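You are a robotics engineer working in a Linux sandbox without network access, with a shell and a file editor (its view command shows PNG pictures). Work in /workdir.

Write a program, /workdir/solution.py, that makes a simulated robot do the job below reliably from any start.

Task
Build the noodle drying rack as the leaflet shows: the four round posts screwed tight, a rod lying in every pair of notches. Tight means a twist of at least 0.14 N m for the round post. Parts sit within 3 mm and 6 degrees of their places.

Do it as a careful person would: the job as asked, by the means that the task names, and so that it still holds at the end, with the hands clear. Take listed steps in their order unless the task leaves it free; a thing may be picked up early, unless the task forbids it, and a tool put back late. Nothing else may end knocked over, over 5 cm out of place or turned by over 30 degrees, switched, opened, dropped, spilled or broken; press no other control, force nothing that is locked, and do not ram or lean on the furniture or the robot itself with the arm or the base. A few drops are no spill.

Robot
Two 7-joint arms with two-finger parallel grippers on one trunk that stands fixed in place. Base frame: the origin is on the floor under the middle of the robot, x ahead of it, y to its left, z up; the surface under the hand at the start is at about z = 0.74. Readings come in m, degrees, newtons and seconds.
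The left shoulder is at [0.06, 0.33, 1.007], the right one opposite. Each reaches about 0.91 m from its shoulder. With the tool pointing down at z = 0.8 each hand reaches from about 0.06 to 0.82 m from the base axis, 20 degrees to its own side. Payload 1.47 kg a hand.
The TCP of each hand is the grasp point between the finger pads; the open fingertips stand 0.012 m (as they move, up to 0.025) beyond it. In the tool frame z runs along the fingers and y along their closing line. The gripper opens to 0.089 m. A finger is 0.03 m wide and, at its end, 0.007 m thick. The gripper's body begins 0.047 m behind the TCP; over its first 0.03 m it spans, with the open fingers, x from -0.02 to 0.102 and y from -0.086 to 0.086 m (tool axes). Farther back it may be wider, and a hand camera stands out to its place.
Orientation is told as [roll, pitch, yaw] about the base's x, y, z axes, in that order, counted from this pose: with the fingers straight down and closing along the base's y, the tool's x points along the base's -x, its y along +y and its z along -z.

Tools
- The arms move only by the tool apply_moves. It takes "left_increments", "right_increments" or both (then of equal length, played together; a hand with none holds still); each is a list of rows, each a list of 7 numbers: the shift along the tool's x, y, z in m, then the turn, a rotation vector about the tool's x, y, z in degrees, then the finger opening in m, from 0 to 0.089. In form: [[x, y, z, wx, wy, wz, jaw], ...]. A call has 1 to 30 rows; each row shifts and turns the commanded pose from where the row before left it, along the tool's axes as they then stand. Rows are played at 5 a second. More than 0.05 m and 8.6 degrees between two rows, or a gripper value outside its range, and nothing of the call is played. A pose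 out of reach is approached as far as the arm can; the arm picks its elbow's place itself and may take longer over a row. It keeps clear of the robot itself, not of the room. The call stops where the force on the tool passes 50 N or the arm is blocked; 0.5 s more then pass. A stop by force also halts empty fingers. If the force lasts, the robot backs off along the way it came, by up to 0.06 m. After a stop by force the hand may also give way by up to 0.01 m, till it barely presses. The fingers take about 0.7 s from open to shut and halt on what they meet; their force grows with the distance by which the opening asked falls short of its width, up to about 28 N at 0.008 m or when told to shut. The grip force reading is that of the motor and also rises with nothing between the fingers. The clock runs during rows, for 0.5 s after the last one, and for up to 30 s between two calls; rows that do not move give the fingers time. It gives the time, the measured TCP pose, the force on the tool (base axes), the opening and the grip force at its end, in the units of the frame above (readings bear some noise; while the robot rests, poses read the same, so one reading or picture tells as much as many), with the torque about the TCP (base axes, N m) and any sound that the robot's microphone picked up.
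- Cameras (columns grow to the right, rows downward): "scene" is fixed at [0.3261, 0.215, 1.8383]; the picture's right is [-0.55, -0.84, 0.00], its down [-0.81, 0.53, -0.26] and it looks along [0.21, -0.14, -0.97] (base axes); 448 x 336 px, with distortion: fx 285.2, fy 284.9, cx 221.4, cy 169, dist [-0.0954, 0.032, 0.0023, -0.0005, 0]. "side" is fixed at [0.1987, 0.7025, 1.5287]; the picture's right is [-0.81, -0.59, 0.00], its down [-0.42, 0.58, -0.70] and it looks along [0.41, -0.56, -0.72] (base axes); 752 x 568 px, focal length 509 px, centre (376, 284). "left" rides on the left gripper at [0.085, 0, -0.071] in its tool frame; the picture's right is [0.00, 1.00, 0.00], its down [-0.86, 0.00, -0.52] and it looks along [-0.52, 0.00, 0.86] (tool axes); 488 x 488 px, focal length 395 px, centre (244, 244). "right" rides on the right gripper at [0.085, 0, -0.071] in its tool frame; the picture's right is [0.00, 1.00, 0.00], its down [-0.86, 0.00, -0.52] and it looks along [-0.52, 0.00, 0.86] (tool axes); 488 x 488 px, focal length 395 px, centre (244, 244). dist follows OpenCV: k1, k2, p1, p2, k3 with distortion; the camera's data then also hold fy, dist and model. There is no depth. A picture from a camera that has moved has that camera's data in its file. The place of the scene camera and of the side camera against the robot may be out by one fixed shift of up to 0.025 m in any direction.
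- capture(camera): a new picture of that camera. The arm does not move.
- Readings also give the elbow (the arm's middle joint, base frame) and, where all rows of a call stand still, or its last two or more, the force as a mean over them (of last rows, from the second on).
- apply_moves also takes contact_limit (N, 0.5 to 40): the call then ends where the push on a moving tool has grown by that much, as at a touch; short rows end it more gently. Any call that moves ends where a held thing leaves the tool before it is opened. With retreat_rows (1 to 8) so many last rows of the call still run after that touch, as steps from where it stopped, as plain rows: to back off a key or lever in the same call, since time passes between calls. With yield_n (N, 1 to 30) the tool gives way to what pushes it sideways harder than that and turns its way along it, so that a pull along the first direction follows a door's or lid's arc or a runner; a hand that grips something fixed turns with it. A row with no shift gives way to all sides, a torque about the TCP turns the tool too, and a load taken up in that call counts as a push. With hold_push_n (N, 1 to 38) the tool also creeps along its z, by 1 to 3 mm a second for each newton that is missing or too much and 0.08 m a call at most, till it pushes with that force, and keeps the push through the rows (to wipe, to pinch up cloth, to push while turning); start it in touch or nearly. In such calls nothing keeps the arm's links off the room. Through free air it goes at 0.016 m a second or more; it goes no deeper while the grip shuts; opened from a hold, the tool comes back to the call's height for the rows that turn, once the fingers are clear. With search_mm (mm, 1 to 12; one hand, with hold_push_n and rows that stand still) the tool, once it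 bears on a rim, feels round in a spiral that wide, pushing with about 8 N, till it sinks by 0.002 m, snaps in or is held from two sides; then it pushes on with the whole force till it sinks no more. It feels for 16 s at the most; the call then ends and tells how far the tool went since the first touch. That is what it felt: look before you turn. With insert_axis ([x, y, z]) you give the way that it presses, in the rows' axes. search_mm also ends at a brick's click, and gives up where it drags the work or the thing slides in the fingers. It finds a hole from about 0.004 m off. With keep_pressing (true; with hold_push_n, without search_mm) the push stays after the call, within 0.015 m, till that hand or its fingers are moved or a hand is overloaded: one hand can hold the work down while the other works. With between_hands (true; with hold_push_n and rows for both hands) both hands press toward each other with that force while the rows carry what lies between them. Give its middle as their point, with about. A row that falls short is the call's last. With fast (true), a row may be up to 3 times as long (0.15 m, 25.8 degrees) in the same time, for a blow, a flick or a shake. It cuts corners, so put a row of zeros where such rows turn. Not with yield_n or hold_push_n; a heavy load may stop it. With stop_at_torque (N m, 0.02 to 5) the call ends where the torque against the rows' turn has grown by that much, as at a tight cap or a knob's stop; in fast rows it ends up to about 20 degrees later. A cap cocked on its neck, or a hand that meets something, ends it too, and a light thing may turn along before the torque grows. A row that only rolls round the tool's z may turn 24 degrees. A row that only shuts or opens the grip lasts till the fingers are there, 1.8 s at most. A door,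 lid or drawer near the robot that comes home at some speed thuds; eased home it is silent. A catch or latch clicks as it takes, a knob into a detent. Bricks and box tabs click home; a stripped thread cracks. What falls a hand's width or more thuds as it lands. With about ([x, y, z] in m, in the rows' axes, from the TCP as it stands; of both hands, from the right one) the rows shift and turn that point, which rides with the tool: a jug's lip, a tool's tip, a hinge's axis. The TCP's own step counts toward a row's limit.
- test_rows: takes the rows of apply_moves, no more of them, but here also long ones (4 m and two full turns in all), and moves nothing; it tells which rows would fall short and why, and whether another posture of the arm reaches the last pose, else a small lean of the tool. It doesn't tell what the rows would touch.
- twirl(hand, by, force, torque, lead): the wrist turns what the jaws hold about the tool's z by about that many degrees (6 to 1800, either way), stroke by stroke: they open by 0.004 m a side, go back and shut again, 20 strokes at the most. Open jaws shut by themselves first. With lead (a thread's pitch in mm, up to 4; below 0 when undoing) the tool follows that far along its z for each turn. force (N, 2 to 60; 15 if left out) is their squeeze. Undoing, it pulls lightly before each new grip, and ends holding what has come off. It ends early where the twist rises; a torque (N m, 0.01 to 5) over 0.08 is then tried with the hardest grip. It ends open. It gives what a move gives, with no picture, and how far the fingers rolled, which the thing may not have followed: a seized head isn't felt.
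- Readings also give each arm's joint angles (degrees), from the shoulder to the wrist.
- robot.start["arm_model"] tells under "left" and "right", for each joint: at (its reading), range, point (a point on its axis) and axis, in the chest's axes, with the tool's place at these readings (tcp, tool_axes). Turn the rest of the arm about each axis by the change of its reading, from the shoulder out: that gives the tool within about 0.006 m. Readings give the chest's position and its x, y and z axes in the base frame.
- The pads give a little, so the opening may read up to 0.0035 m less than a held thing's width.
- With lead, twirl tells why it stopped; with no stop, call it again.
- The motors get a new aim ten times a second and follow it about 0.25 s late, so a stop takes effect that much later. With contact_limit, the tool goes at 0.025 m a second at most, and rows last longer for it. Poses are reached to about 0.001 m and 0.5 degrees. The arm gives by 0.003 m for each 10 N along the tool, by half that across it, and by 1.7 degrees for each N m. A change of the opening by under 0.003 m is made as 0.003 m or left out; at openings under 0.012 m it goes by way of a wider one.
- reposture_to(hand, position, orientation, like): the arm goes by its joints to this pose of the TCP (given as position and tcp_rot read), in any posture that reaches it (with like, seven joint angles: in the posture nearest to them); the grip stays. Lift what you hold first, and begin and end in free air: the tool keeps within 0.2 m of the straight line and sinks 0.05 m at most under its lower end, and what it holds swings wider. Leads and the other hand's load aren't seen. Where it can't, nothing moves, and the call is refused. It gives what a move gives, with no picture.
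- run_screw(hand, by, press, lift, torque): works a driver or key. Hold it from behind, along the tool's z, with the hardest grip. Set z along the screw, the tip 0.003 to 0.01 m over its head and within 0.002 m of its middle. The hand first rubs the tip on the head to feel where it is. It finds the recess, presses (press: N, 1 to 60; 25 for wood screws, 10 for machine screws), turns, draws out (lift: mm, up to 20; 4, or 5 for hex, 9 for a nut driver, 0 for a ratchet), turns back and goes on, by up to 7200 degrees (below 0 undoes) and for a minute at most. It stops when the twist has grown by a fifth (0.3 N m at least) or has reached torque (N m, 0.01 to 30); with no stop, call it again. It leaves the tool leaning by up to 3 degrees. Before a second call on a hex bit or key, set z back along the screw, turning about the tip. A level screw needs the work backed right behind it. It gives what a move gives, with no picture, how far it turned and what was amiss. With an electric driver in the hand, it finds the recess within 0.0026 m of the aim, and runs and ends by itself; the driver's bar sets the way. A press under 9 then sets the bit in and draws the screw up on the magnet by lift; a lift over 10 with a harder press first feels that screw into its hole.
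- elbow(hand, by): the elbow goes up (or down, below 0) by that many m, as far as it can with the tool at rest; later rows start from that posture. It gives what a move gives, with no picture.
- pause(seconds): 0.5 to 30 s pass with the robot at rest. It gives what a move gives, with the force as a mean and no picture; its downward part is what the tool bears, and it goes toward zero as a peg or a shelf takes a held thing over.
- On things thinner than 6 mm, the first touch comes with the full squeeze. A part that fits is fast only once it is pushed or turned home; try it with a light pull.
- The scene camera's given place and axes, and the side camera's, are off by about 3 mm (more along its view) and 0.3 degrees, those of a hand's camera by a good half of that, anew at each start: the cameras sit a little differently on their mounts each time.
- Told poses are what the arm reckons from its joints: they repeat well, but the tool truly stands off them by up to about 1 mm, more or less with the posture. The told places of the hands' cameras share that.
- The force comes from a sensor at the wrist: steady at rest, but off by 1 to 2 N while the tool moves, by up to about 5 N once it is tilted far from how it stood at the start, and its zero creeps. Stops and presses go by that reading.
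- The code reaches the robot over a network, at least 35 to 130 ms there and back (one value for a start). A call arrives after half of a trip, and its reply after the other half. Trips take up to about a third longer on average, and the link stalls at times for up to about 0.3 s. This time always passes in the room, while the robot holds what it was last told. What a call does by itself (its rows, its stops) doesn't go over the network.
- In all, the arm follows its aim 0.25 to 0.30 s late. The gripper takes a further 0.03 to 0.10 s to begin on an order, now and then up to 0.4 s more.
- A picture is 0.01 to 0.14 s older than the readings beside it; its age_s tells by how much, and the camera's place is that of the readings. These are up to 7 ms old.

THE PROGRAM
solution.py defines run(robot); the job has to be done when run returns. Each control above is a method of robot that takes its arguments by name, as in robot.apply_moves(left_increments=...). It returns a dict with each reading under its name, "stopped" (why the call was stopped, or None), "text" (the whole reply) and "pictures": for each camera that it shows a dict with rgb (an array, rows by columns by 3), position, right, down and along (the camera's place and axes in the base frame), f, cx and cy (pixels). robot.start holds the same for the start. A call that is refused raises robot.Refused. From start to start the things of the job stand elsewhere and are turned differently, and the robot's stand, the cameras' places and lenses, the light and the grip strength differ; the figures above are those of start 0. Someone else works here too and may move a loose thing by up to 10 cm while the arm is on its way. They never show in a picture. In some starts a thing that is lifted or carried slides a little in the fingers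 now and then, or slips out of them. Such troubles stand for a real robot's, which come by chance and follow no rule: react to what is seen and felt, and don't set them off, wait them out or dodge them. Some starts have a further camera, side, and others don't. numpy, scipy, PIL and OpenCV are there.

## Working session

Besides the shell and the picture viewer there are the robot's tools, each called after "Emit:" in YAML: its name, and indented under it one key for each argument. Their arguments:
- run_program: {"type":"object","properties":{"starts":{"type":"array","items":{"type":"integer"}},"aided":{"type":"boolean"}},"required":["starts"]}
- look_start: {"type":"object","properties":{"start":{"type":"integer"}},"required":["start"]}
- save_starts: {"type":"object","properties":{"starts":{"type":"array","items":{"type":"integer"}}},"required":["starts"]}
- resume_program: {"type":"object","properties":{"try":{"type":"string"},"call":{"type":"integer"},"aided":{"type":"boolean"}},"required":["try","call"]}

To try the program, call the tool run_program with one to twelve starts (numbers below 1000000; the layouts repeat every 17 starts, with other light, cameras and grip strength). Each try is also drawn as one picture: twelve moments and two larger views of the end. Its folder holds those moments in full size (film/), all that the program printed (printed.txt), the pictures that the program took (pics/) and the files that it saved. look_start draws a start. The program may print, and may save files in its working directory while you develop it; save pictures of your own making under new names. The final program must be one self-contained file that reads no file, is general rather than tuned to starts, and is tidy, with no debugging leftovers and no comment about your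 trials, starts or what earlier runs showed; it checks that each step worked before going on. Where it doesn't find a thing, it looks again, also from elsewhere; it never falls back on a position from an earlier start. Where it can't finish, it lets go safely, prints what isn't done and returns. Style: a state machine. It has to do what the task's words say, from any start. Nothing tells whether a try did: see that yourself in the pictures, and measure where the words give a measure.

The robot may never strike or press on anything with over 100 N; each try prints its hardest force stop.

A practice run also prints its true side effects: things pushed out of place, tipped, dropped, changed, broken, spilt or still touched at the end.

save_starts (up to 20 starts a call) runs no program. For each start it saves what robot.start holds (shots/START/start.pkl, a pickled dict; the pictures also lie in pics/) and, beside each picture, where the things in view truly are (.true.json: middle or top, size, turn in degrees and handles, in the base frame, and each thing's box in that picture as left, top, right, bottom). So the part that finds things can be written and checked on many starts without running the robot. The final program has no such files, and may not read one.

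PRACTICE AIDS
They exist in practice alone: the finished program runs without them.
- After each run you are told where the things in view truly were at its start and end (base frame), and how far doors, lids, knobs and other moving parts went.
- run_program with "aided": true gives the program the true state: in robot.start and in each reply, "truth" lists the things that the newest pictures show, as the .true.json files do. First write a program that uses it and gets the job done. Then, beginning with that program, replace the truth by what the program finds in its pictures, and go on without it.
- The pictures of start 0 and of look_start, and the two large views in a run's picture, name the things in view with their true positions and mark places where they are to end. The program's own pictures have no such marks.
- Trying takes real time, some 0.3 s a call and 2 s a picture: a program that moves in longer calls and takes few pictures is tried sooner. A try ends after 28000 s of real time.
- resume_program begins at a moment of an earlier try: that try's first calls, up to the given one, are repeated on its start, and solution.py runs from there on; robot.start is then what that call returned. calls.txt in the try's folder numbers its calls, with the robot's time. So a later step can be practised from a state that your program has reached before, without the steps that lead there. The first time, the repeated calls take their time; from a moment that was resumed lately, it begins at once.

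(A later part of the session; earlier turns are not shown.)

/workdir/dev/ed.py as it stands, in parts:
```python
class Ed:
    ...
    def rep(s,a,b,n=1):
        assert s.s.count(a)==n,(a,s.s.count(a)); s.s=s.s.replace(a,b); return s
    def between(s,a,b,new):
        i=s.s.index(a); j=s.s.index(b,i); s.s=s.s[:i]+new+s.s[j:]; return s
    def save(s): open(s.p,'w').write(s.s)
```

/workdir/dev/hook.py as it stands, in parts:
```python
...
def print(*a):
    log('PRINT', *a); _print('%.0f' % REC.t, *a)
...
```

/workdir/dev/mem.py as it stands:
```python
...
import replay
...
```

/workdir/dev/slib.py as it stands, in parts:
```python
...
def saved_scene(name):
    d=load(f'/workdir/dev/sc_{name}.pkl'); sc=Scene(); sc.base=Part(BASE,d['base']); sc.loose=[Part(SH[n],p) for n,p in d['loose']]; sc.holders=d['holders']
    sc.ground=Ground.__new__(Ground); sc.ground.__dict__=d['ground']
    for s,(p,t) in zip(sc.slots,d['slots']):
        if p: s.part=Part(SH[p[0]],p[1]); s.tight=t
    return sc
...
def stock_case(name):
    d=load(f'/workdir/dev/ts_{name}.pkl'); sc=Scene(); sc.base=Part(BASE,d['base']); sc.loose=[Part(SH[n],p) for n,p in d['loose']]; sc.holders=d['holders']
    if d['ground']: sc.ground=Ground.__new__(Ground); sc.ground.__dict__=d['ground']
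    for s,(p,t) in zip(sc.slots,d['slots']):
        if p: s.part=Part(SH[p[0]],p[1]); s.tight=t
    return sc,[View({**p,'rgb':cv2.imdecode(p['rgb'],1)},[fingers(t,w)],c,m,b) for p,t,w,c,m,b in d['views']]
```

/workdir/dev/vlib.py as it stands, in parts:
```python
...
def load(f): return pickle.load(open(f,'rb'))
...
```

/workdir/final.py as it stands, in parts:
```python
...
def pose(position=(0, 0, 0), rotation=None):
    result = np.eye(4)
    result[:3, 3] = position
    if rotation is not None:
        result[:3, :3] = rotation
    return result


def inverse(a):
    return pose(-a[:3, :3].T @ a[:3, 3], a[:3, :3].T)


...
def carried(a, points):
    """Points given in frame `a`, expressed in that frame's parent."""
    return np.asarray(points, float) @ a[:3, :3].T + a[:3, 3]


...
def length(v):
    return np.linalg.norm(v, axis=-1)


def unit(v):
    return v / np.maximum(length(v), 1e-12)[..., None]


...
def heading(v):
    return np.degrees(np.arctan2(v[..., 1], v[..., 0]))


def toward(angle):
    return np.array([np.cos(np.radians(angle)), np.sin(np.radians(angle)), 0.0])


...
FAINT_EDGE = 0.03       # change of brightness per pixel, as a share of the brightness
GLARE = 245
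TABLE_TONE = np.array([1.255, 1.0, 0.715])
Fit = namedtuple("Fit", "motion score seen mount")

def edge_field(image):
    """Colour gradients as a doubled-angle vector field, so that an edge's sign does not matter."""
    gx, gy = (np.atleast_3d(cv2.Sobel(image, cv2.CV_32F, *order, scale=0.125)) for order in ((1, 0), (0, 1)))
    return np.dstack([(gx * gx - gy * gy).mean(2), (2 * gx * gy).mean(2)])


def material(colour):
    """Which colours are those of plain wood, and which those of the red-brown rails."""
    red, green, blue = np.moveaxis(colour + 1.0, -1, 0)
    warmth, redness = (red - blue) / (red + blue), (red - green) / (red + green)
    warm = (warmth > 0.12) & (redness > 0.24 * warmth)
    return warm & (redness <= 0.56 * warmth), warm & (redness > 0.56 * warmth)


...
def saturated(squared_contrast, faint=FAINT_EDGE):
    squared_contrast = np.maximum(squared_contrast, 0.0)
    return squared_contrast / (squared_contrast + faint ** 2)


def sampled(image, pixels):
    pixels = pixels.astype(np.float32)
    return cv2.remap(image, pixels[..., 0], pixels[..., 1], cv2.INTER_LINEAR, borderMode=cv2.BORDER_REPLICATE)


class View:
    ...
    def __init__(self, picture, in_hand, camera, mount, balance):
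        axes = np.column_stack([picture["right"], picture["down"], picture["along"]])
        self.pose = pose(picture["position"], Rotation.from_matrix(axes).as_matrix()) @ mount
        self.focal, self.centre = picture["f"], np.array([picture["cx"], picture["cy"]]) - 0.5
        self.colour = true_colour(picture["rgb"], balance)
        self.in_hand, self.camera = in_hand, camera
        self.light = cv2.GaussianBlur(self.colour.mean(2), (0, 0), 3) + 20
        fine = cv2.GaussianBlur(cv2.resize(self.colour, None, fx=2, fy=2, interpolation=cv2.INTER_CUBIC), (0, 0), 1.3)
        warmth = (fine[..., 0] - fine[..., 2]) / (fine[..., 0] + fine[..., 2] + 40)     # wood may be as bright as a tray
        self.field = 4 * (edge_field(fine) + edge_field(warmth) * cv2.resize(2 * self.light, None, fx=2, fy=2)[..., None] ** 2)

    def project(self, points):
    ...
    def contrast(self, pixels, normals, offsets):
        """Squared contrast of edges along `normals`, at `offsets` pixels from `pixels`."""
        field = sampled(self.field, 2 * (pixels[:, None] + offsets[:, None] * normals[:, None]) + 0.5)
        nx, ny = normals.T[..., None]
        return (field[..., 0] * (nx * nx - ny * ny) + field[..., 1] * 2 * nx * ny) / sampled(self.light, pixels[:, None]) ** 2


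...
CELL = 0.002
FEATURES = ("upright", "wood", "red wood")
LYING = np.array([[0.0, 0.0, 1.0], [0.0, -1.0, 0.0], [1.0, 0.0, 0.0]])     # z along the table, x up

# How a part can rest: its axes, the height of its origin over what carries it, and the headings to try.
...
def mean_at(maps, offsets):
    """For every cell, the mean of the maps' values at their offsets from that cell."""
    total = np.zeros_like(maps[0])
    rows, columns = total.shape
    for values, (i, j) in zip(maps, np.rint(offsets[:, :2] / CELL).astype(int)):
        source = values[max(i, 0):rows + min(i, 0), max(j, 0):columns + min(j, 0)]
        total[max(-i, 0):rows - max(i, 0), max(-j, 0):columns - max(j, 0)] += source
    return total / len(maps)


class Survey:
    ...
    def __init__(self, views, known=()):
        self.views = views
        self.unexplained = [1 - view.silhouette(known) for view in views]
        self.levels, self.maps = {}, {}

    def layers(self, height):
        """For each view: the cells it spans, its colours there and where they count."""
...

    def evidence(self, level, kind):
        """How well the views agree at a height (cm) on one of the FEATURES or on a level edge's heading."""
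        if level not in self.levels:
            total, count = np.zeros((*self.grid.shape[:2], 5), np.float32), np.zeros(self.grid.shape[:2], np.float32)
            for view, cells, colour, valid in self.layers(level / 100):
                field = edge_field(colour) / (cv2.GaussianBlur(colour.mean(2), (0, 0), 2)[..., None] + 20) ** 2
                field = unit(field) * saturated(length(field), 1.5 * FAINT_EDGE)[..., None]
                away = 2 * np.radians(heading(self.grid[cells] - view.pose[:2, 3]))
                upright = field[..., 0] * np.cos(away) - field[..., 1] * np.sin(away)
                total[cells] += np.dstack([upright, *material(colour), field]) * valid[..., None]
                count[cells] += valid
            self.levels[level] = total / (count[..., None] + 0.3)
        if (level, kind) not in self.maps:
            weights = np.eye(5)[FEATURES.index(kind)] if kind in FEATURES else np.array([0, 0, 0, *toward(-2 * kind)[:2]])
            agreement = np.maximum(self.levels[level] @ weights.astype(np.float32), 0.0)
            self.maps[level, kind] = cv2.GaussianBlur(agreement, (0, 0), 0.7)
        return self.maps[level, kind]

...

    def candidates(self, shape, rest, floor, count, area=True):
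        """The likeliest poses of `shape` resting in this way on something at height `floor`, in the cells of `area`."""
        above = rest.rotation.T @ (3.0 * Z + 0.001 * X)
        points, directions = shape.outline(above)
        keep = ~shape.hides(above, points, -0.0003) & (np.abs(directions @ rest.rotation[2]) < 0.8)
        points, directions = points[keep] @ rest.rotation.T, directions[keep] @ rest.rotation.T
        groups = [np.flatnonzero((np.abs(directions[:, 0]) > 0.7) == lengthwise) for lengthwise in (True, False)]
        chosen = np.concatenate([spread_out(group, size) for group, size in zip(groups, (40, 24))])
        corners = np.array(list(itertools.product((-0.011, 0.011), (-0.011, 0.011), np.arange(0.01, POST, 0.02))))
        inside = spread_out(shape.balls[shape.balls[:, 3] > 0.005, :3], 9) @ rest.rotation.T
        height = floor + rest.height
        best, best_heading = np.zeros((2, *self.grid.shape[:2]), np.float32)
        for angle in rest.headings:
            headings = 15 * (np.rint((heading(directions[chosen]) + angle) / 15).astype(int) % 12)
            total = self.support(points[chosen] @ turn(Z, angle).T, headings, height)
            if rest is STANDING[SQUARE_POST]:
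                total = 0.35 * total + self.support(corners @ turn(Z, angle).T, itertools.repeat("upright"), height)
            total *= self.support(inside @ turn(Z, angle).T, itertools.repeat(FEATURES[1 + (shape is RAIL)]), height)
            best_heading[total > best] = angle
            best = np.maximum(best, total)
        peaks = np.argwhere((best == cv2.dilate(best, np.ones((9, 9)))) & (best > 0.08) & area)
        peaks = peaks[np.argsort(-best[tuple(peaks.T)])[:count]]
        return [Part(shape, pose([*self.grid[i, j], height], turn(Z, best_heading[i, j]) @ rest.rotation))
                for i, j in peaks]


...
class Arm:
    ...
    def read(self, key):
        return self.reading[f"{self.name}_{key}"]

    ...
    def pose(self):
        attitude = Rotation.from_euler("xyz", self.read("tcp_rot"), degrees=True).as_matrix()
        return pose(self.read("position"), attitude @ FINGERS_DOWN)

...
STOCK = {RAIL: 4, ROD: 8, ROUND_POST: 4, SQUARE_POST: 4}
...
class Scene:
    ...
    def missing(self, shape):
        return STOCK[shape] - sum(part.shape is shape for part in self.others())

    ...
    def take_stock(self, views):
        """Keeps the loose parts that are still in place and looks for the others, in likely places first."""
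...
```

```bash
cd /workdir; sed -n 301,600p src/g_states.py; cat dev/ed.py dev/mem.py dev/slib.py dev/w1.py
```

```text
    def nudge(self):
        arm, part = self.arm, self.plan.part
        across = unit(np.cross(Z, part.pose[:3, 2]))
        way = across * ((self.plan.goal - part.pose)[:3, 3] @ across)
        play = unit(way) * (self.plan.opening - HANDLING[part.shape].width) / 2
        self.straddle()
        if arm.feel_through(shifted(arm.aim, -0.008 * Z), force=TOUCH - 1.0, step=0.0007):
            arm.rise(0.001)
        start = arm.pose
        arm.feel_through(shifted(arm.aim, way + play), step=0.002)
        arm.move(shifted(arm.aim, -play), step=0.002)
        part.pose = shifted(part.pose, (arm.pose - start)[:3, 3] * (1, 1, 0))
        arm.rise(HOVER)
        return State.CHOOSE if self.follow_with_eye(part, 0.004) else self.lose_sight_of(part)

    def shove(self):
        arm, plan = self.arm, self.plan
        self.straddle()
        arm.feel_through(plan.goal @ inverse(plan.grip), force=SEATING_FORCE)
        arm.rise(HOVER)
        self.scene.forget(plan.part)
        return State.SURVEY

    def grasp(self):
        arm, part, grip = self.arm, self.plan.part, self.plan.grip
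        self.straddle()
        if not self.follow_with_eye(part, 0.0015):
            arm.rise(HOVER)
            return self.lose_sight_of(part)
        aside = (part.pose @ inverse(grip) - arm.pose)[:3, 3] @ arm.pose[:3, 1]
        if abs(aside) > 0.001:
            arm.move(arm.aim @ pose(aside * Y))
        arm.set_jaw(0.0)
        if not self.grips(part):
            self.scene.mirages.append(part)
            arm.set_jaw(self.plan.opening)
            raise Halted("the fingers did not close on the part")
        if self.purpose is not State.ADJUST:
            self.scene.forget(part)
            arm.load = Part(part.shape, inverse(arm.pose) @ part.pose)
            arm.rise(LIFT)
            self.confirm_hold()
        return self.purpose

    def grips(self, part):
        return abs(self.arm.read("width") - HANDLING[part.shape].width) < 0.0045

    def confirm_hold(self):
        if not self.grips(self.arm.load):
            raise Halted("the fingers lost their hold")

    def adjust(self):
        arm, slot = self.arm, self.slot
        start, lifted = arm.pose, shifted(arm.aim, 0.0015 * (slot.shape is ROD) * Z)
        arm.feel_through(lifted, shifted(lifted, slot.correction), force=TOUCH + 2.0, step=0.002)
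        slot.part.pose, slot.correction = shifted(slot.part.pose, (arm.pose - start)[:3, 3] * (1, 1, 0)), None
        self.let_go(slot.shape)
        return State.CHECK

    def carry(self):
        arm, scene, slot = self.arm, self.scene, self.slot
        goals = scene.target(slot) @ HANDLING[slot.shape].symmetries
        self.goal = goals[nearest(goals, self.plan.goal)]
        self.use(arm)
        self.travel(lookout(scene, arm, slot, self.goal @ inverse(arm.load.pose), slot.attempts % 2 == 0))
        view = arm.view()
        self.sighting = scene.sight_rack([view], self.goal[:3, 3], spin=0.5, within=0.12 if slot.shape in STANDING else 0.2)
        if self.sighting is None:
            print("the rack is not where it was")
            views = self.rack_views()
            return self.try_again() if scene.find_base(views) and scene.refit_rack(views) else self.set_aside()
        if slot.shape is ROD:       # a rod that has tipped in the fingers is levelled by the rails
            lengthwise = (self.sighting @ self.goal - self.goal)[:3, 3] @ self.goal[:3, 2]
            self.sighting = shifted(self.sighting, -lengthwise * self.goal[:3, 2])
        elif self.load_has_slid(view) and not self.can_set_down(self.goal):
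            return self.set_aside()
        return State.SEAT

    def load_has_slid(self, view):
        """Measures how the part sits in the fingers; tells whether it has slid or tipped there."""
        arm = self.arm
        view.in_hand = view.in_hand[:1]
        held, grip = Part(arm.load.shape, arm.pose @ arm.load.pose), arm.pose @ pose((finger_tip(0.0) - PAD) * Z)
        best = firm = fit([held], [view], [], grip, [0.001, 0.0007, 0.001, 0.5, 1.0, 0.5])
        for tip, play, margin in ((0, 1.0, 0.03), (0, 4.0, 0.08), *((tip, 4.0, 0.1) for tip in (9, -9, 18, -18, 27, -27))):
            guess = shifted(turned(np.eye(4), grip[:3, 3], grip[:3, 1], tip), -0.004 * Z)
            found = fit([Part(held.shape, guess @ held.pose)], [view], [], grip, [0.004, 0.0007, 0.004, 0.5, play, 0.5])
            sunk = (found.motion @ guess @ grip - grip)[2, 3] < 0.0005
            if sunk and found.score > max(best.score + 0.01, firm.score + margin):
                best = found._replace(motion=found.motion @ guess)
            if play > 1.0 and best.score > 0.6:
                break
        if best.score > FAIR_FIT:
            arm.load.pose = inverse(arm.pose) @ best.motion @ held.pose
        return best is not firm

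    def can_set_down(self, goal):
        """Whether the hand can bring its load to the pose `goal` and open there."""
        arm, scene, shape = self.arm, self.scene, self.arm.load.shape
        tool = goal @ inverse(arm.load.pose)
        return (np.isfinite(strain(arm, tool))
                and access(scene, arm, released(tool, shape), HANDLING[shape].opening, scene.obstacles()) > 0.0005)

    def seat(self):
        arm, slot = self.arm, self.slot
        rest = THREAD if slot.shape is ROUND_POST else 0.0
        goal = shifted(self.sighting @ self.goal, rest * Z)
        place, depth = goal @ inverse(arm.load.pose), slot.entry - rest
        allowed = depth + 0.013 if slot.shape is ROD else min(depth / 2, 0.006)     # a rod may hang low in the fingers

        def gap():
            return (arm.pose @ arm.load.pose - goal)[2, 3]

        top = max((arm.aim - place)[2, 3], depth + 0.02)
        way = [arm.within_reach(shifted(place, height * Z)) for height in (top, *np.linspace(top, depth + 0.006, 4))]
        if not arm.feel_through(*way, force=SEATING_FORCE, step=0.005):
            arm.feel_through(shifted(place, -0.006 * Z), force=SEATING_FORCE, step=0.002)
        if self.grips(slot) and allowed < gap() < depth + 0.004:
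            arm.play([arm.aim] * 5, hold_push_n=SEATING_FORCE, search_mm=4, insert_axis=(-arm.pose[2, :3]).tolist())
        self.confirm_hold()
        if gap() > allowed:
            print(f"{slot}: it does not go in")
            arm.rise(LIFT)
            return self.try_again()
        slot.fill(Part(slot.shape, shifted(self.goal, rest * Z)))
        self.let_go(slot.shape)
        return State.CHECK

    def try_again(self):
        self.slot.attempts += 1
        if self.purpose is State.PUT_DOWN or self.slot.attempts % 4 == 0 or self.halts >= MAX_HALTS:
            return self.set_aside()
        return State.CARRY

    def set_aside(self):
        """Plans to put the held part on a bare spot, a new one after each halt, or else back where it was."""
        arm = self.arm
        held, goal = Part(arm.load.shape, arm.pose @ arm.load.pose), self.plan.part.pose
        places = filter(self.can_set_down, resting_places(self.scene, held, self.plan.goal[:3, :3], held.middle))
        for place in itertools.islice(places, 3 * self.halts, 3 * self.halts + 60, 4):
            tool = place @ inverse(arm.load.pose)
            if arm.can_follow([shifted(tool, LIFT * Z), tool]):
                goal = place
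                break
        self.plan, self.purpose = self.plan._replace(goal=goal), State.PUT_DOWN
        return State.PUT_DOWN

    def put_down(self):
        arm = self.arm
        tool = self.plan.goal @ inverse(arm.load.pose)
        self.travel(arm.within_reach(shifted(tool, LIFT * Z)))
        if not arm.feel_through(shifted(tool, 0.006 * Z)):
            arm.feel_through(shifted(tool, -0.003 * Z), force=TOUCH - 1.0, step=0.001)
        part = Part(arm.load.shape, come_to_rest(arm.load.shape, arm.pose @ arm.load.pose))
        self.scene.loose.append(part)
        self.let_go(part.shape)
        views = [arm.view(self.snapshot_from(part.middle * (1, 1, 0) + (-0.03, aside, 1.19))) for aside in (-0.08, 0.08)]
        return State.CHOOSE if self.scene.locate(part, views, 0.004, 1.5) else self.lose_sight_of(part)

    def check(self):
        slot = self.slot
        where = self.scene.measure(slot.part, [self.arm.view()], 0.002, 1.0)
        if where is None or self.scene.misplacement(slot, Part(slot.shape, where)) > TOLERANCE[slot.shape] + 0.002:
            return State.INSPECT
        return State.CHOOSE

    def tighten(self):
        scene, slot = self.scene, self.slot
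        ways = {arm: strokes(scene, arm, slot.part) for arm in self.arms}
        self.use(max(ways, key=lambda arm: len(ways[arm]) * (1 + (arm is self.arm))))
        arm, stroke, opening = self.arm, ways[self.arm], HANDLING[ROUND_POST].opening
        if not stroke:
            return State.SURVEY
        arm.jaw = opening
        self.travel(arm.within_reach(shifted(stroke[len(stroke) // 2], HOVER * Z)))
        where = scene.measure(slot.part, [arm.view()], 0.002, 0.0)
        if where is None:
            return State.SURVEY
        axis = Part(ROUND_POST, where).middle
        aside = (axis - slot.part.middle) * (1, 1, 0)
        stroke = [shifted(tool, aside - (THREAD / 2 + PITCH * STROKE_STEP * k / 360) * Z) for k, tool in enumerate(stroke)]
        if arm.feel_through(*[arm.within_reach(shifted(stroke[len(stroke) // 2], height * Z)) for height in (0.05, 0.03, 0.0)]):
            raise Halted("the fingers met something on the way down")
        turns, wanted = 0.0, GOOD_TWIST
        for _ in range(MOST_STROKES):
            arm.follow(stroke[nearest(stroke, arm.pose)::-1])
            arm.set_jaw(TURNING_GRIP)
            stopped = arm.play(stroke[1:], stop_at_torque=0.14)
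            gripping = arm.twist(axis)
            arm.set_jaw(opening)
            turns += STROKE_STEP * nearest(stroke, arm.pose) / 360
            if gripping - arm.twist(axis) > 0.06 or turns > THREAD / PITCH + (-0.4 if stopped else 0.8):
                slot.tight = self.final_twist(stroke, axis) > wanted
                wanted = max(wanted - 0.01, LEAST_TWIST)
            if slot.tight or turns > MOST_TURNS:
                break
        if slot.tight:
            slot.part.pose = shifted(slot.part.pose, (scene.target(slot) - slot.part.pose)[2, 3] * Z)
        else:
            print(f"{slot}: it does not get tight")
            slot.attempts += 2
        self.let_go(ROUND_POST)
        return State.CHECK if slot.tight else State.INSPECT

    def final_twist(self, stroke, axis):
        """Turns the post on in small steps, with the hardest grip; returns the largest twist that it took."""
        arm = self.arm
        reached = nearest(stroke, arm.pose)
        first = max(min(reached, len(stroke) - 7), 0)

        def twist_at(angle):
            tool = turned(stroke[first], axis, Z, -angle)
            arm.play(arm.path([tool], 0.01, 7.5) + [tool] * 3)
            return arm.twist(axis)

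        arm.follow(stroke[first:reached + 1][::-1])
        unloaded, twists = twist_at(0), {}
        arm.set_jaw(0.0)
        for angle in range(3, min(48, STROKE_STEP * (len(stroke) - first - 1)) + 1, 3):
            twists[angle] = twist_at(angle)
            if twists[angle] - unloaded > FULL_TWIST:
                break
        arm.set_jaw(HANDLING[ROUND_POST].opening)
        peak = max(twists, key=twists.get)
        return twists[peak] - twist_at(peak)        # the sensor's zero changes with the posture

    def inspect(self):
        scene, count = self.scene, len(self.scene.others())
        views = self.rack_views()
        if not scene.refit_rack(views):
            return State.SURVEY
        scene.review(views)
        self.inspected = min((slot.step - 1 for slot in scene.slots if not slot.done), default=scene.slots[-1].step)
        return State.CHOOSE if len(scene.others()) == count else State.SURVEY

    def recover(self):
        arm = self.arm
        arm.play([arm.aim] * 2)
        if arm.load and arm.read("width") < HANDLING[arm.load.shape].width - 0.0045:
            print(f"a {arm.load.shape.name} slipped out of the fingers")
            arm.load = None
        else:
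            self.scene.snags.append(arm.pose)
        if not arm.load and arm.jaw < 0.02:
            arm.set_jaw(arm.read("width") + 0.015)
        arm.rise(0.03 if arm.load else HOVER)
        if not arm.load:
            return State.SURVEY if self.halts < MAX_HALTS else State.FINISH
        self.use(arm)
        return self.try_again()

    def finish(self):
        arm = self.arm
        if arm.load:        # it is lowered until it rests on something
            with contextlib.suppress(OutOfReach):
                arm.feel_through(shifted(arm.aim, (TABLE - arm.aim[2, 3]) * Z))
            self.let_go(arm.load.shape)
        self.park()
        return self.report()

    def report(self):
        faults = []
        for slot in self.scene.slots:
            if not slot.part:
                faults.append(f"{slot} is missing")
            elif self.scene.misplacement(slot, slot.part) > 0.003:
                faults.append(f"{slot} is out of its place")
            elif slot.shape is ROUND_POST and not slot.tight:
                faults.append(f"{slot} is not tight")
        print("\n".join(f"not done: {fault}" for fault in faults) or "the rack is built")
        return State.DONE


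def run(robot):
    Builder(robot).run()
class Ed:
    def __init__(s,name): s.p=f'/workdir/src/{name}.py'; s.s=open(s.p).read()
    def rep(s,a,b,n=1):
        assert s.s.count(a)==n,(a,s.s.count(a)); s.s=s.s.replace(a,b); return s
    def between(s,a,b,new):
        i=s.s.index(a); j=s.s.index(b,i); s.s=s.s[:i]+new+s.s[j:]; return s
    def save(s): open(s.p,'w').write(s.s)
import sys,resource; sys.path.insert(0,'/workdir/dev')
import replay
peak=lambda:resource.getrusage(0).ru_maxrss//1024
m,robot=replay.load('/workdir/runs/'+sys.argv[1],code='/workdir/final.py',upto=int(sys.argv[2]))
robot.calls=robot.calls[:int(sys.argv[2])]
print('loaded',rss(),peak())
def wrap(cls,name):
    f=getattr(cls,name)
    def g(*a,**k):
    setattr(cls,name,g)
for n in ('find_base','take_stock','review','find_loose'): wrap(m.Scene,n)
for n in ('survey','shift_base','calibrate'): wrap(m.Builder,n)
wrap(m.Ground,'__init__')
try: m.run(robot)
except KeyboardInterrupt: pass
print('end',rss(),hwm())
exec(open('/workdir/dev/vlib.py').read())
SH={s.name:s for s in (BASE,SQUARE_POST,ROUND_POST,RAIL,ROD)}
class FakeRobot: start={'left_width':0.089,'right_width':0.089,'left_tcp_rot':[0,0,0],'right_tcp_rot':[0,0,0],'left_position':[.4,.1,1.1],'right_position':[.4,-.1,1.1]}
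arms=[Arm(FakeRobot,'right'),Arm(FakeRobot,'left')]
def saved_scene(name):
    d=load(f'/workdir/dev/sc_{name}.pkl'); sc=Scene(); sc.base=Part(BASE,d['base']); sc.loose=[Part(SH[n],p) for n,p in d['loose']]; sc.holders=d['holders']
    sc.ground=Ground.__new__(Ground); sc.ground.__dict__=d['ground']
    for s,(p,t) in zip(sc.slots,d['slots']):
        if p: s.part=Part(SH[p[0]],p[1]); s.tight=t
    return sc
def scene_of(s):
    b,L,h,g=load('/workdir/dev/scenes.pkl')[s]; sc=Scene(); sc.base=Part(BASE,b); sc.loose=[Part(SH[n],p) for n,p in L]; sc.holders=h
    sc.ground=Ground.__new__(Ground); sc.ground.__dict__=g; return sc
def plot(sc,f='v/a.png',extra=()):
    S=4; h=sc.ground.heights
    im=np.dstack([np.where(h>0.75,60,np.where(h>0.741,150,200))]*3).astype(np.uint8); im=cv2.resize(im,None,fx=2,fy=2,interpolation=cv2.INTER_NEAREST)
    px=lambda p:(int((p[1]+0.76)/0.001),int((p[0]-0.24)/0.001))
    cv2.polylines(im,[np.array([px(carried(sc.base.pose,(x*.15,y*.11,0))) for x,y in ((1,1),(1,-1),(-1,-1),(-1,1))])],True,(0,0,0))
    cv2.line(im,px((sc.ground.edge,-1)),px((sc.ground.edge,1)),(255,0,0))
    for b in sc.holders: cv2.circle(im,px(b),int(b[3]*1000),(255,255,0),1)
    for p in sc.others(sc.base)+list(extra):
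        for b in p.balls(): cv2.circle(im,px(b),int(b[3]*1000),(0,0,255) if p in sc.loose else (0,160,0) if p in extra else (0,90,160),1)
    if os.path.exists(f): os.remove(f)
    cv2.imwrite(f,im[::-1,::-1])
def stock_case(name):
    d=load(f'/workdir/dev/ts_{name}.pkl'); sc=Scene(); sc.base=Part(BASE,d['base']); sc.loose=[Part(SH[n],p) for n,p in d['loose']]; sc.holders=d['holders']
    if d['ground']: sc.ground=Ground.__new__(Ground); sc.ground.__dict__=d['ground']
    for s,(p,t) in zip(sc.slots,d['slots']):
        if p: s.part=Part(SH[p[0]],p[1]); s.tight=t
    return sc,[View({**p,'rgb':cv2.imdecode(p['rgb'],1)},[fingers(t,w)],c,m,b) for p,t,w,c,m,b in d['views']]
import sys,time
import pickle
exec(open('/workdir/dev/slib.py').read())
sc,views=stock_case(sys.argv[1]); sc.take_stock(views); plot(sc); pickle.dump(dict(base=sc.base.pose,loose=[(p.shape.name,p.pose) for p in sc.loose],slots=[(s.part and (s.part.shape.name,s.part.pose),s.tight) for s in sc.slots],holders=sc.holders,ground=sc.ground.__dict__),open("dev/sc_"+sys.argv[1]+".pkl","wb"))
part=[p for p in sc.loose if p.shape is ROUND_POST][0]
print(part.pose.round(3), sc.base.pose.round(3))
slot=[s for s in sc.slots if not s.part][0]; print(slot, sc.target(slot)[:3,3])
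goals=sc.target(slot)@HANDLING[slot.shape].symmetries
tools,costs=grasps(sc,part,anywhere=True)
for a in arms:
    st=strain(a,tools); ok=np.isfinite(st)
    acc=[access(sc,a,t,0.037,sc.obstacles(part)) for t in tools[ok]]
    print(a.name,len(tools),ok.sum(),(np.array(acc)>0.003).sum())
t=time.time(); print('carry',len(list(itertools.islice(plans(sc,arms,[part],goals),25))),time.time()-t)
t=time.time(); D=list(itertools.islice(detours(sc,arms,part,goals),25)); print('detours',len(D),time.time()-t)
t=time.time(); D=list(itertools.islice(detours(sc,arms,part),25)); print('aloof',len(D),time.time()-t)
places = resting_places(sc, part, LYING, (part.middle + sc.base.middle) / 2)
print(len(places))
for place in places[:420:7]:
    start, part.pose = part.pose, place
    useful = next(plans(sc, arms, [part], goals), None)
    part.pose=start
    variants = HANDLING[part.shape].symmetries[::3]
    print(place[:3,3].round(3), round(heading(place[:3,2])), useful and useful.arm.name, len(list(itertools.islice(plans(sc, arms, [part], place @ variants, anywhere=True), 2))))
```

```bash
cd /workdir; cp -r src dev/src_026; cat dev/u3.py; cat dev/vlib.py; ls dev/ts_*; cat dev/drop.py; cat dev/r2.py
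```

```text
exec(open('/workdir/dev/slib.py').read())
G={}
for name in sys.argv[1:]:
    run=name.rsplit('_',1)[0]
    G[run]=Ground.__new__(Ground); G[run].__dict__=load(f'dev/ground_{run}.pkl')
    sc,views=stock_case(name); sc.ground=G[run]; t=time.time(); before=list(sc.loose)
    M=[]; ad=sc.admit
    def admit(m,l): M[:]=m; ad(m,l)
    sc.admit=admit
    sc.take_stock(views)
    print(f'{name} {time.time()-t:.0f}s miss {[sc.missing(k) for k in STOCK]}')
    for s,p in sorted(M,key=lambda m:-m[0])[:5]: print('    %.2f'%s,p.shape.name,p.middle,p.pose[:3,2],'ADMITTED' if p in sc.loose else '',flush=True)
plot(sc,'v/b.png')
import pickle,sys,os,time,glob
for _f in ('a_head','b_parts','c_vision','c2_search','d_arm','e_scene','f_plan','g_states'):
    if os.path.exists(f'/workdir/src/{_f}.py'): exec(compile(open(f'/workdir/src/{_f}.py').read(),_f,'exec'))
np.set_printoptions(precision=4,suppress=True,linewidth=170)
def load(f): return pickle.load(open(f,'rb'))
def mkview(p,mount=np.eye(4),bal=np.ones(3)): return View(p,[fingers(p['tool'],p['width'])],p.get('arm','left'),mount,bal)
def lying(yaw,roll=0): return turn(Z,yaw)@LYING@turn(Z,roll)
def true_parts(T):
    P=[]
    for t in T:
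        c=np.array(t['centre'])
        if 'base' in t['name']: P.append(Part(BASE,pose([c[0],c[1],BASE_TOP],turn(Z,t['yaw']))))
        elif 'square' in t['name']:
            P.append(Part(SQUARE_POST,pose([c[0],c[1],TRAY+TENON],turn(Z,t['yaw'])))); P.append(Part(ROUND_POST,pose([c[0]-0.053,c[1],TRAY])))
        elif 'rail' in t['name']:
            R=lying(t['yaw']+90,0 if c[2]>0.755 else 90); P.append(Part(RAIL,pose(c-0.0125*R[:,0],R)))
        elif 'rod' in t['name']: P.append(Part(ROD,pose(c,lying(t['yaw']))))
    return P
def draw(view,parts,others=(),scale=2,im=None,col=(0,255,0)):
    if im is None: im=cv2.resize(view.colour[:,:,::-1],None,fx=scale,fy=scale,interpolation=cv2.INTER_CUBIC).clip(0,255).astype(np.uint8)
    for p in parts:
        pts,n=view.outline([p],[q for q in list(parts)+list(others) if q is not p])
        for u in (view.project(pts)+0.5)*scale-0.5: cv2.circle(im,(int(round(u[0])),int(round(u[1]))),int(scale>2.5)*2,col,-1)
    return im
def save(f,ims,cols):
    ims=list(ims)
    while len(ims)%cols: ims.append(ims[0]*0)
    if os.path.exists(f): os.remove(f)
    cv2.imwrite(f,np.vstack([np.hstack(ims[i:i+cols]) for i in range(0,len(ims),cols)]))
dev/ts_022_start114_52.pkl
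dev/ts_022_start115_52.pkl
dev/ts_022_start116_51.pkl
dev/ts_022_start117_52.pkl
dev/ts_022_start118_50.pkl
dev/ts_022_start125_52.pkl
dev/ts_022_start127_52.pkl
dev/ts_022_start129_51.pkl
dev/ts_022_start130_51.pkl
dev/ts_023_start0_1007.pkl
dev/ts_023_start0_1064.pkl
dev/ts_023_start0_1230.pkl
dev/ts_023_start0_1313.pkl
dev/ts_023_start0_1358.pkl
dev/ts_023_start0_1403.pkl
dev/ts_023_start0_1441.pkl
dev/ts_023_start0_1482.pkl
dev/ts_023_start0_158.pkl
dev/ts_023_start0_209.pkl
dev/ts_023_start0_318.pkl
dev/ts_023_start0_402.pkl
dev/ts_023_start0_51.pkl
dev/ts_023_start0_523.pkl
dev/ts_023_start0_673.pkl
dev/ts_023_start0_725.pkl
dev/ts_023_start0_844.pkl
dev/ts_023_start0_963.pkl
dev/ts_023_start10_153.pkl
dev/ts_023_start10_201.pkl
dev/ts_023_start10_255.pkl
dev/ts_023_start10_292.pkl
dev/ts_023_start10_329.pkl
dev/ts_023_start10_52.pkl
dev/ts_023_start4_137.pkl
dev/ts_023_start4_262.pkl
dev/ts_023_start4_347.pkl
dev/ts_023_start4_424.pkl
dev/ts_023_start4_480.pkl
dev/ts_023_start4_51.pkl
dev/ts_023_start4_829.pkl
dev/ts_023_start4_937.pkl
dev/ts_023_start4_982.pkl
dev/ts_023_start7_180.pkl
dev/ts_023_start7_323.pkl
dev/ts_023_start7_378.pkl
dev/ts_023_start7_415.pkl
dev/ts_023_start7_453.pkl
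dev/ts_023_start7_52.pkl
dev/ts_024_start12_134.pkl
dev/ts_024_start12_217.pkl
dev/ts_024_start12_348.pkl
dev/ts_024_start12_446.pkl
dev/ts_024_start12_51.pkl
dev/ts_024_start12_590.pkl
dev/ts_024_start12_855.pkl
dev/ts_024_start12_970.pkl
dev/ts_024_start3_174.pkl
dev/ts_024_start3_241.pkl
dev/ts_024_start3_367.pkl
dev/ts_024_start3_473.pkl
dev/ts_024_start3_51.pkl
dev/ts_024_start3_611.pkl
dev/ts_024_start3_848.pkl
dev/ts_026_start0_219.pkl
dev/ts_026_start0_323.pkl
dev/ts_026_start0_433.pkl
dev/ts_026_start0_470.pkl
dev/ts_026_start0_51.pkl
dev/ts_026_start5_116.pkl
dev/ts_026_start5_49.pkl
dev/ts_026_start5_498.pkl
dev/ts_026_start5_665.pkl
dev/ts_rv_022_start117_0147.pkl
dev/ts_rv_022_start117_0186.pkl
dev/ts_rv_022_start117_0298.pkl
dev/ts_rv_022_start117_0605.pkl
dev/ts_rv_022_start117_0646.pkl
dev/ts_rv_022_start117_0688.pkl
dev/ts_rv_022_start117_0714.pkl
dev/ts_rv_022_start117_0814.pkl
dev/ts_rv_022_start125_0089.pkl
dev/ts_rv_022_start125_0126.pkl
dev/ts_rv_022_start125_0222.pkl
dev/ts_rv_022_start125_0264.pkl
dev/ts_rv_022_start125_0360.pkl
dev/ts_rv_022_start125_0700.pkl
dev/ts_rv_022_start125_0739.pkl
dev/ts_rv_022_start125_0785.pkl
dev/ts_rv_022_start125_0809.pkl
dev/ts_rv_022_start125_0852.pkl
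dev/ts_rv_022_start125_0896.pkl
dev/ts_rv_022_start125_0959.pkl
dev/ts_rv_022_start125_1063.pkl
dev/ts_rv_022_start127_0146.pkl
dev/ts_rv_022_start127_0188.pkl
dev/ts_rv_022_start127_0282.pkl
dev/ts_rv_022_start127_0487.pkl
dev/ts_rv_022_start127_0528.pkl
dev/ts_rv_022_start127_0566.pkl
dev/ts_rv_022_start127_0717.pkl
dev/ts_rv_022_start127_0756.pkl
dev/ts_rv_022_start127_0856.pkl
dev/ts_rv_022_start130_0147.pkl
dev/ts_rv_022_start130_0187.pkl
dev/ts_rv_022_start130_0282.pkl
dev/ts_rv_022_start130_0305.pkl
dev/ts_rv_022_start130_0343.pkl
dev/ts_rv_022_start130_0736.pkl
dev/ts_rv_022_start130_0760.pkl
dev/ts_rv_022_start130_0800.pkl
dev/ts_rv_022_start130_0876.pkl
dev/ts_rv_022_start130_0917.pkl
dev/ts_rv_022_start130_0948.pkl
dev/ts_rv_022_start130_1000.pkl
dev/ts_rv_022_start130_1037.pkl
dev/ts_rv_022_start130_1075.pkl
dev/ts_rv_022_start130_1112.pkl

# ==== DEV: deliberate drops, to practise the recovery
MAX_SURVEYS, MAX_HALTS = 40, 40
RNG = np.random.default_rng(None)
DROP = {'armed': False, 'n': 0, 'p': 0.3}
_carry = Builder.carry
def carry(self):
    DROP['armed'] = self.slot.attempts == 1 and RNG.random() < {2: 0.3, 3: 0.35, 4: 0.12, 5: 0.55, 6: 0.45, 7: 0.2}[self.slot.step] and DROP['n'] < 10
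    try:
        return _carry(self)
    finally:
        DROP['armed'] = False
Builder.carry = carry
_follow = Arm.follow
def follow(self, poses):
    if DROP['armed'] and self.load and len(poses) > 3:
        DROP['armed'] = False; DROP['n'] += 1
        k = int(RNG.integers(len(poses) // 6, len(poses) - 1)) + 1
        if k > 1: self.play(poses[:k - 1])
        self.jaw = self.read('width') + 0.005
        self.play(poses[k - 1:k + 3])
        print('DROP', self.load.shape.name, 'at', self.pose[:3, 3], 'edge %.3f' % BUILDER.scene.ground.edge)
        self.set_jaw(0.0)
        raise Halted('dropped on purpose')
    return _follow(self, poses)
Arm.follow = follow
_shift_base = Builder.shift_base
def shift_base(self):
    sc = self.scene
    for shape in STOCK:
        for _ in range(max(sc.missing(shape), 0)):
            print('LOST', shape.name); STOCK[shape] -= 1
            gone = [[s for s in sc.slots if s.shape is shape and not s.part][-1]]
            for s in sc.slots:
                if any(g in s.supports for g in gone): gone.append(s)
            sc.slots = [s for s in sc.slots if s not in gone]
    return _shift_base(self)
Builder.shift_base = shift_base
"""r2.py run upto -> pickles every take_stock call (scene before, views) into dev/ts_<run>_<call>.pkl"""
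import sys; sys.path.insert(0,'/workdir/dev')
import replay,pickle,numpy as np,io,contextlib,cv2
run,upto=sys.argv[1],int(sys.argv[2])
m,robot=replay.load('/workdir/runs/'+run,upto=upto)
P=lambda p:(p.shape.name,p.pose) if p else None
vi=m.View.__init__
def init(s,picture,in_hand,camera,mount,balance):
    vi(s,picture,in_hand,camera,mount,balance); s.src=({**picture,'rgb':cv2.imencode('.png',picture['rgb'])[1]},in_hand[0].pose,in_hand[0].opening,camera,mount,balance)
m.View.__init__=init
fi=m.fingers
def fingers(tool,opening):
    p=fi(tool,opening); p.opening=opening; return p
m.fingers=fingers
import re
lines=open(f'/workdir/runs/{run}/log.txt').read().split('\n')
drops=[int(l.split()[0]) for l in lines if 'PRINT DROP' in l]
class R:
    def random(s):
        nxt=[d for d in drops if d>robot.i]
        if not nxt: return 1.0
        between=[l for l in lines if l[:4].strip().isdigit() and robot.i<int(l.split()[0])<nxt[0] and re.search(r' (SEAT|SURVEY|CHOOSE|RECOVER) ',l)]
        return 1.0 if between else 0.0
    def integers(s,lo,hi):
        d=[d for d in drops if d>robot.i][0]
        return sum(len(next(iter(k.values()))) for n,k,r in robot.calls[robot.i:d-1])
if hasattr(m,'RNG'): m.RNG=R()
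ts=m.Scene.take_stock
def take(sc,views):
    d=dict(base=sc.base.pose,loose=[P(p) for p in sc.loose],slots=[(P(s.part),s.tight) for s in sc.slots],holders=sc.holders,ground=sc.ground and sc.ground.__dict__,views=[v.src for v in views])
    pickle.dump(d,open(f'/workdir/dev/ts_{run}_{robot.i}.pkl','wb'))
    if robot.i>=upto: raise KeyboardInterrupt
    ts(sc,views)
m.Scene.take_stock=take
with contextlib.redirect_stdout(io.StringIO()): m.run(robot,dump=False)
```

```bash
cd /workdir; cat > dev/reg.py <<'EOF'
"""reg.py out names... : take_stock on saved cases, saves results"""
exec(open('/workdir/dev/slib.py').read())
import resource
out={}
for name in sys.argv[2:]:
    sc,views=stock_case(name); t=time.time(); before=len(sc.loose)
    sc.take_stock(views)
    out[name]=([(p.shape.name,p.middle,p.pose[:3,2]) for p in sc.loose],[sc.missing(k) for k in STOCK],time.time()-t)
    print(name,'%.0fs'%(time.time()-t),out[name][1],resource.getrusage(0).ru_maxrss//1024,flush=True)
    del sc,views
pickle.dump(out,open(f'dev/reg_{sys.argv[1]}.pkl','wb'))
EOF
C="022_start114_52 022_start116_51 022_start125_52 022_start129_51 024_start12_134 024_start12_217 024_start12_348 024_start12_446 024_start12_590 024_start12_855 024_start3_174 024_start3_241 024_start3_367 024_start3_473 024_start3_611 024_start3_848 026_start0_219 026_start0_323 026_start0_433 026_start5_116 026_start5_498 026_start5_665"; echo $C > dev/cases.txt
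(python3 dev/reg.py old $C > dev/reg_old.txt 2>&1 &) ; sleep 5
cat > /tmp/e.py <<'EOF'
exec(open('/workdir/dev/ed.py').read())
Ed('c_vision').rep('''GLARE = 245
''','''GLARE = 245
FIELD_STEP = 1 / 3      # edge fields are kept as whole numbers of this size
''').rep('''        self.field = 4 * (edge_field(fine) + edge_field(warmth) * cv2.resize(2 * self.light, None, fx=2, fy=2)[..., None] ** 2)
''','''        field = edge_field(fine) + edge_field(warmth) * cv2.resize(2 * self.light, None, fx=2, fy=2)[..., None] ** 2
        self.field = np.rint(np.clip(4 * field / FIELD_STEP, -32767, 32767)).astype(np.int16)
''').rep('''        field = sampled(self.field, 2 *''','''        field = FIELD_STEP * sampled(self.field, 2 *''').save()
Ed('c2_search').rep('''FEATURES = ("upright", "wood", "red wood")
''','''FEATURES = ("upright", "wood", "red wood")
EDGE_HEADINGS = range(0, 180, 15)
''').rep('''the mean of the maps' values at their offsets from that cell."""
    total = np.zeros_like(maps[0])''','''the mean of the maps' values (bytes) at their offsets from that cell, from 0 to 1."""
    total = np.zeros(maps[0].shape, np.uint16)''').rep("    return total / len(maps)\n","    return total / np.float32(255 * len(maps))\n"
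).rep("self.levels, self.maps = {}, {}","self.levels = {}").between("    def evidence(self, level, kind):","    def candidates(",'''    def evidence(self, level):
        """Maps of how well the views agree, at a height (cm), on each of the FEATURES and EDGE_HEADINGS."""
        if level not in self.levels:
            total, count = np.zeros((*self.grid.shape[:2], 5), np.float32), np.zeros(self.grid.shape[:2], np.float32)
            for view, cells, colour, valid in self.layers(level / 100):
                field = edge_field(colour) / (cv2.GaussianBlur(colour.mean(2), (0, 0), 2)[..., None] + 20) ** 2
                field = unit(field) * saturated(length(field), 1.5 * FAINT_EDGE)[..., None]
                away = 2 * np.radians(heading(self.grid[cells] - view.pose[:2, 3]))
                upright = field[..., 0] * np.cos(away) - field[..., 1] * np.sin(away)
                total[cells] += np.dstack([upright, *material(colour), field]) * valid[..., None]
                count[cells] += valid
            total /= count[..., None] + 0.3
            maps = {feature: total[..., k] for k, feature in enumerate(FEATURES)}
            maps.update({angle: total[..., 3:] @ toward(-2 * angle)[:2].astype(np.float32) for angle in EDGE_HEADINGS})
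            self.levels[level] = {kind: cv2.convertScaleAbs(cv2.GaussianBlur(np.maximum(values, 0.0), (0, 0), 0.7), alpha=255)
                                  for kind, values in maps.items()}
        return self.levels[level]

    def support(self, points, kinds, height):
        """For a part's origin over every cell, the mean evidence at its `points`."""
        maps = [self.evidence(round(100 * (height + point[2])))[kind] for point, kind in zip(points, kinds)]
        return mean_at(maps, points)

''').save()
EOF
python3 /tmp/e.py; python3 dev/reg.py new $C; cat dev/reg_old.txt
```

```text
022_start114_52 31s [0, 0, 0, 0] 284
022_start116_51 30s [0, 0, 0, 0] 285
022_start125_52 32s [0, 0, 0, 0] 285
022_start129_51 29s [0, 0, 0, 0] 285
024_start12_134 11s [0, 0, 0, 0] 304
024_start12_217 27s [0, 0, 0, 0] 330
024_start12_348 10s [0, 0, 0, 0] 330
024_start12_446 10s [0, 0, 0, 0] 330
024_start12_590 21s [0, 0, 0, 0] 353
024_start12_855 25s [0, 0, 0, 0] 353
024_start3_174 11s [0, 0, 0, 0] 353
024_start3_241 9s [0, 0, 0, 0] 353
024_start3_367 21s [0, 0, 0, 0] 353
024_start3_473 26s [0, 0, 0, 0] 353
024_start3_611 9s [0, 0, 0, 0] 353
024_start3_848 20s [0, 0, 0, 0] 353
026_start0_219 8s [0, 0, 0, 0] 353
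026_start0_323 7s [0, 0, 0, 0] 353
026_start0_433 88s [0, 1, 0, 0] 379
026_start5_116 26s [0, 0, 0, 0] 379
026_start5_498 8s [0, 0, 0, 0] 379
026_start5_665 7s [0, 0, 0, 0] 379
022_start114_52 33s [0, 0, 0, 0] 366
022_start116_51 32s [0, 0, 0, 0] 367
022_start125_52 34s [0, 0, 0, 0] 367
022_start129_51 29s [0, 0, 0, 0] 367
024_start12_134 11s [0, 0, 0, 0] 411
024_start12_217 27s [0, 0, 0, 0] 493
024_start12_348 10s [0, 0, 0, 0] 493
024_start12_446 11s [0, 0, 0, 0] 493
024_start12_590 22s [0, 0, 0, 0] 570
024_start12_855 29s [0, 0, 0, 0] 570
024_start3_174 11s [0, 0, 0, 0] 570
024_start3_241 9s [0, 0, 0, 0] 570
024_start3_367 24s [0, 0, 0, 0] 570
024_start3_473 26s [0, 0, 0, 0] 570
024_start3_611 8s [0, 0, 0, 0] 570
024_start3_848 22s [0, 0, 0, 0] 570
026_start0_219 9s [0, 0, 0, 0] 570
026_start0_323 9s [0, 0, 0, 0] 570
```

```bash
cd /workdir; sleep 150; tail -4 dev/reg_old.txt; cat > dev/regc.py <<'EOF'
import pickle,sys,numpy as np
a,b=[pickle.load(open(f'/workdir/dev/reg_{n}.pkl','rb')) for n in sys.argv[1:3]]
for k in a:
    if k not in b: continue
    d=[min([np.linalg.norm(p[1]-q[1]) for q in b[k][0] if q[0]==p[0]] or [9]) for p in a[k][0]]
    print(k,len(a[k][0]),len(b[k][0]),'max diff mm %.2f'%(1000*max(d or [0])),'%.0fs %.0fs'%(a[k][2],b[k][2]))
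EOF
python3 dev/regc.py old new
```

```text
026_start0_433 119s [0, 1, 0, 0] 854
026_start5_116 20s [0, 0, 0, 0] 854
026_start5_498 6s [0, 0, 0, 0] 854
026_start5_665 6s [0, 0, 0, 0] 854
022_start114_52 20 20 max diff mm 0.02 33s 31s
022_start116_51 20 20 max diff mm 0.03 32s 30s
022_start125_52 20 20 max diff mm 0.05 34s 32s
022_start129_51 20 20 max diff mm 0.07 29s 29s
024_start12_134 19 19 max diff mm 0.03 11s 11s
024_start12_217 17 17 max diff mm 0.00 27s 27s
024_start12_348 16 16 max diff mm 0.01 10s 10s
024_start12_446 14 14 max diff mm 0.02 11s 10s
024_start12_590 10 10 max diff mm 0.08 22s 21s
024_start12_855 7 7 max diff mm 0.01 29s 25s
024_start3_174 16 16 max diff mm 0.01 11s 11s
024_start3_241 15 15 max diff mm 0.00 9s 9s
024_start3_367 12 12 max diff mm 0.00 24s 21s
024_start3_473 10 10 max diff mm 0.03 26s 26s
024_start3_611 9 9 max diff mm 0.00 8s 9s
024_start3_848 7 7 max diff mm 0.00 22s 20s
026_start0_219 15 15 max diff mm 0.01 9s 8s
026_start0_323 13 13 max diff mm 0.01 9s 7s
026_start0_433 11 11 max diff mm 0.13 119s 88s
026_start5_116 19 19 max diff mm 0.02 20s 26s
026_start5_498 9 9 max diff mm 0.01 6s 8s
026_start5_665 7 7 max diff mm 0.01 6s 7s
```

```bash
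cd /workdir; for r in 026_start5 026_start11; do grep PRINT runs/$r/log.txt | cut -c1-170 | tail -22; echo; done
```

```text
  74   191.4 PRINT DROP square post at [ 0.602  -0.1351  0.9826] edge 0.346
  75   192.6 PRINT stopped while trying to bring it over its place and look at both: dropped on purpose
  76   193.5 PRINT a square post slipped out of the fingers
 458   952.6 PRINT DROP round post at [ 0.5222 -0.0015  1.0183] edge 0.346
 459   953.8 PRINT stopped while trying to bring it over its place and look at both: dropped on purpose
 460   954.8 PRINT a round post slipped out of the fingers
 630  1356.2 PRINT step 5, round post at [-0.125, 0.085, 0.111] on the base: no way to get a part there
 665  1409.3 PRINT step 5, round post at [-0.125, 0.085, 0.111] on the base: no way to get a part there
 702  1470.6 PRINT step 5, round post at [-0.125, 0.085, 0.111] on the base: no way to get a part there
 739  1545.6 PRINT step 5, round post at [-0.125, 0.085, 0.111] on the base: no way to get a part there
 778  1641.5 PRINT not done: step 4, rod at [0.0, 0.051, 0.117] on the base is out of its place

 127   289.4 PRINT stopped while trying to bring it over its place and look at both: stopped in row 4 (right hand): the held thing left the tool; the commanded pose is no
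 128   290.4 PRINT a square post slipped out of the fingers
 179   402.8 PRINT step 2, square post at [-0.125, 0.085, 0.0] on the base: it does not go in
 184   411.7 PRINT step 2, square post at [-0.125, 0.085, 0.0] on the base: it does not go in
 230   484.1 PRINT DROP rail at [ 0.5955 -0.151   0.981 ] edge 0.448
 231   485.4 PRINT stopped while trying to bring it over its place and look at both: dropped on purpose
 232   486.4 PRINT a rail slipped out of the fingers
 349   698.2 PRINT DROP rod at [ 0.5983 -0.0345  1.016 ] edge 0.448
 350   699.3 PRINT stopped while trying to bring it over its place and look at both: dropped on purpose
 351   700.4 PRINT a rod slipped out of the fingers
 539  1106.0 PRINT DROP round post at [ 0.7161 -0.1592  1.0154] edge 0.448
 540  1107.3 PRINT stopped while trying to bring it over its place and look at both: dropped on purpose
 541  1108.3 PRINT a round post slipped out of the fingers
 670  1377.0 PRINT DROP round post at [0.5828 0.0018 1.0169] edge 0.448
 671  1378.1 PRINT stopped while trying to bring it over its place and look at both: dropped on purpose
 672  1379.2 PRINT a round post slipped out of the fingers
 780  1628.9 PRINT step 5, round post at [-0.125, 0.085, 0.111] on the base: no way to get a part there
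 817  1690.8 PRINT step 5, round post at [-0.125, 0.085, 0.111] on the base: no way to get a part there
 854  1773.1 PRINT step 5, round post at [-0.125, 0.085, 0.111] on the base: no way to get a part there
 889  1842.5 PRINT step 5, round post at [-0.125, 0.085, 0.111] on the base: no way to get a part there
 928  1928.4 PRINT not done: step 4, rod at [0.0, 0.051, 0.117] on the base is out of its place
```

```bash
cd /workdir; python3 dev/w1.py 026_start5_498 | head -24; python3 - <<'EOF'
exec(open('/workdir/dev/slib.py').read())
sc=saved_scene('026_start5_498')
for p in sc.loose: print(p.shape.name,p.middle,p.pose[:3,2],carried(inverse(sc.base.pose),p.middle))
print([ (s.step,bool(s.part),s.tight) for s in sc.slots])
EOF
```

```text
[[ 1.     0.    -0.006  0.64 ]
 [ 0.     1.     0.006 -0.47 ]
 [ 0.006 -0.006  1.     0.749]
 [ 0.     0.     0.     1.   ]] [[ 0.082 -0.997  0.     0.548]
 [ 0.997  0.082  0.    -0.051]
 [ 0.     0.     1.     0.766]
 [ 0.     0.     0.     1.   ]]
step 5, round post at [-0.125, -0.085, 0.111] on the base [ 0.6223 -0.1825  0.877 ]
right 1548 978 537
left 1548 0 0
carry 25 0.10454368591308594
detours 0 4.662639379501343
aloof 25 1.9517052173614502
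4844
[ 0.6   -0.28   0.759] 180 right 0
[ 0.72  -0.184  0.751] 0 None 0
[ 0.72  -0.16   0.751] 30 None 0
[ 0.696 -0.136  0.751] 30 None 0
[ 0.624 -0.28   0.759] 180 right 0
[ 0.696 -0.208  0.751] 60 None 0
[ 0.696 -0.112  0.751] 30 None 0
[ 0.696 -0.208  0.751] 30 None 0
[ 0.72  -0.208  0.751] 30 None 0
[ 0.744 -0.16   0.751] 30 None 0
rail [ 0.4979 -0.4099  0.7595] [1.     0.0018 0.0017] [-0.3617  0.0205 -0.0065]
rail [ 0.4748 -0.3509  0.7595] [0.974  0.2264 0.0019] [-0.3049  0.0483 -0.0065]
rod [0.555  0.3396 0.7623] [ 1.     -0.0017 -0.0007] [ 0.3899  0.0248 -0.0037]
rod [0.5549 0.2436 0.7627] [ 1.     -0.0014  0.0002] [ 0.2942  0.017  -0.0033]
rod [0.5549 0.2755 0.7625] [ 1.     -0.0003  0.0005] [ 0.326   0.0196 -0.0035]
rod [0.555  0.3075 0.7625] [ 1.     -0.0013 -0.    ] [ 0.3579  0.0221 -0.0035]
round post [ 0.6399 -0.4695  0.8121] [-0.0058  0.0064  1.    ] [-0.4095 -0.126   0.0461]
round post [ 0.6398 -0.4094  0.8119] [-0.003   0.0029  1.    ] [-0.3497 -0.121   0.0459]
round post [ 0.5437 -0.0763  0.8294] [ 0.0025 -0.      1.    ] [-0.0256  0.002   0.0634]
[(2, True, False), (2, True, False), (2, True, False), (2, True, False), (3, True, False), (3, True, False), (4, True, False), (4, True, False), (4, True, False), (4, True, False), (5, False, False), (5, False, False), (5, True, np.True_), (5, False, False), (6, False, False), (6, False, False), (7, False, False), (7, False, False), (7, False, False), (7, False, False)]
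```

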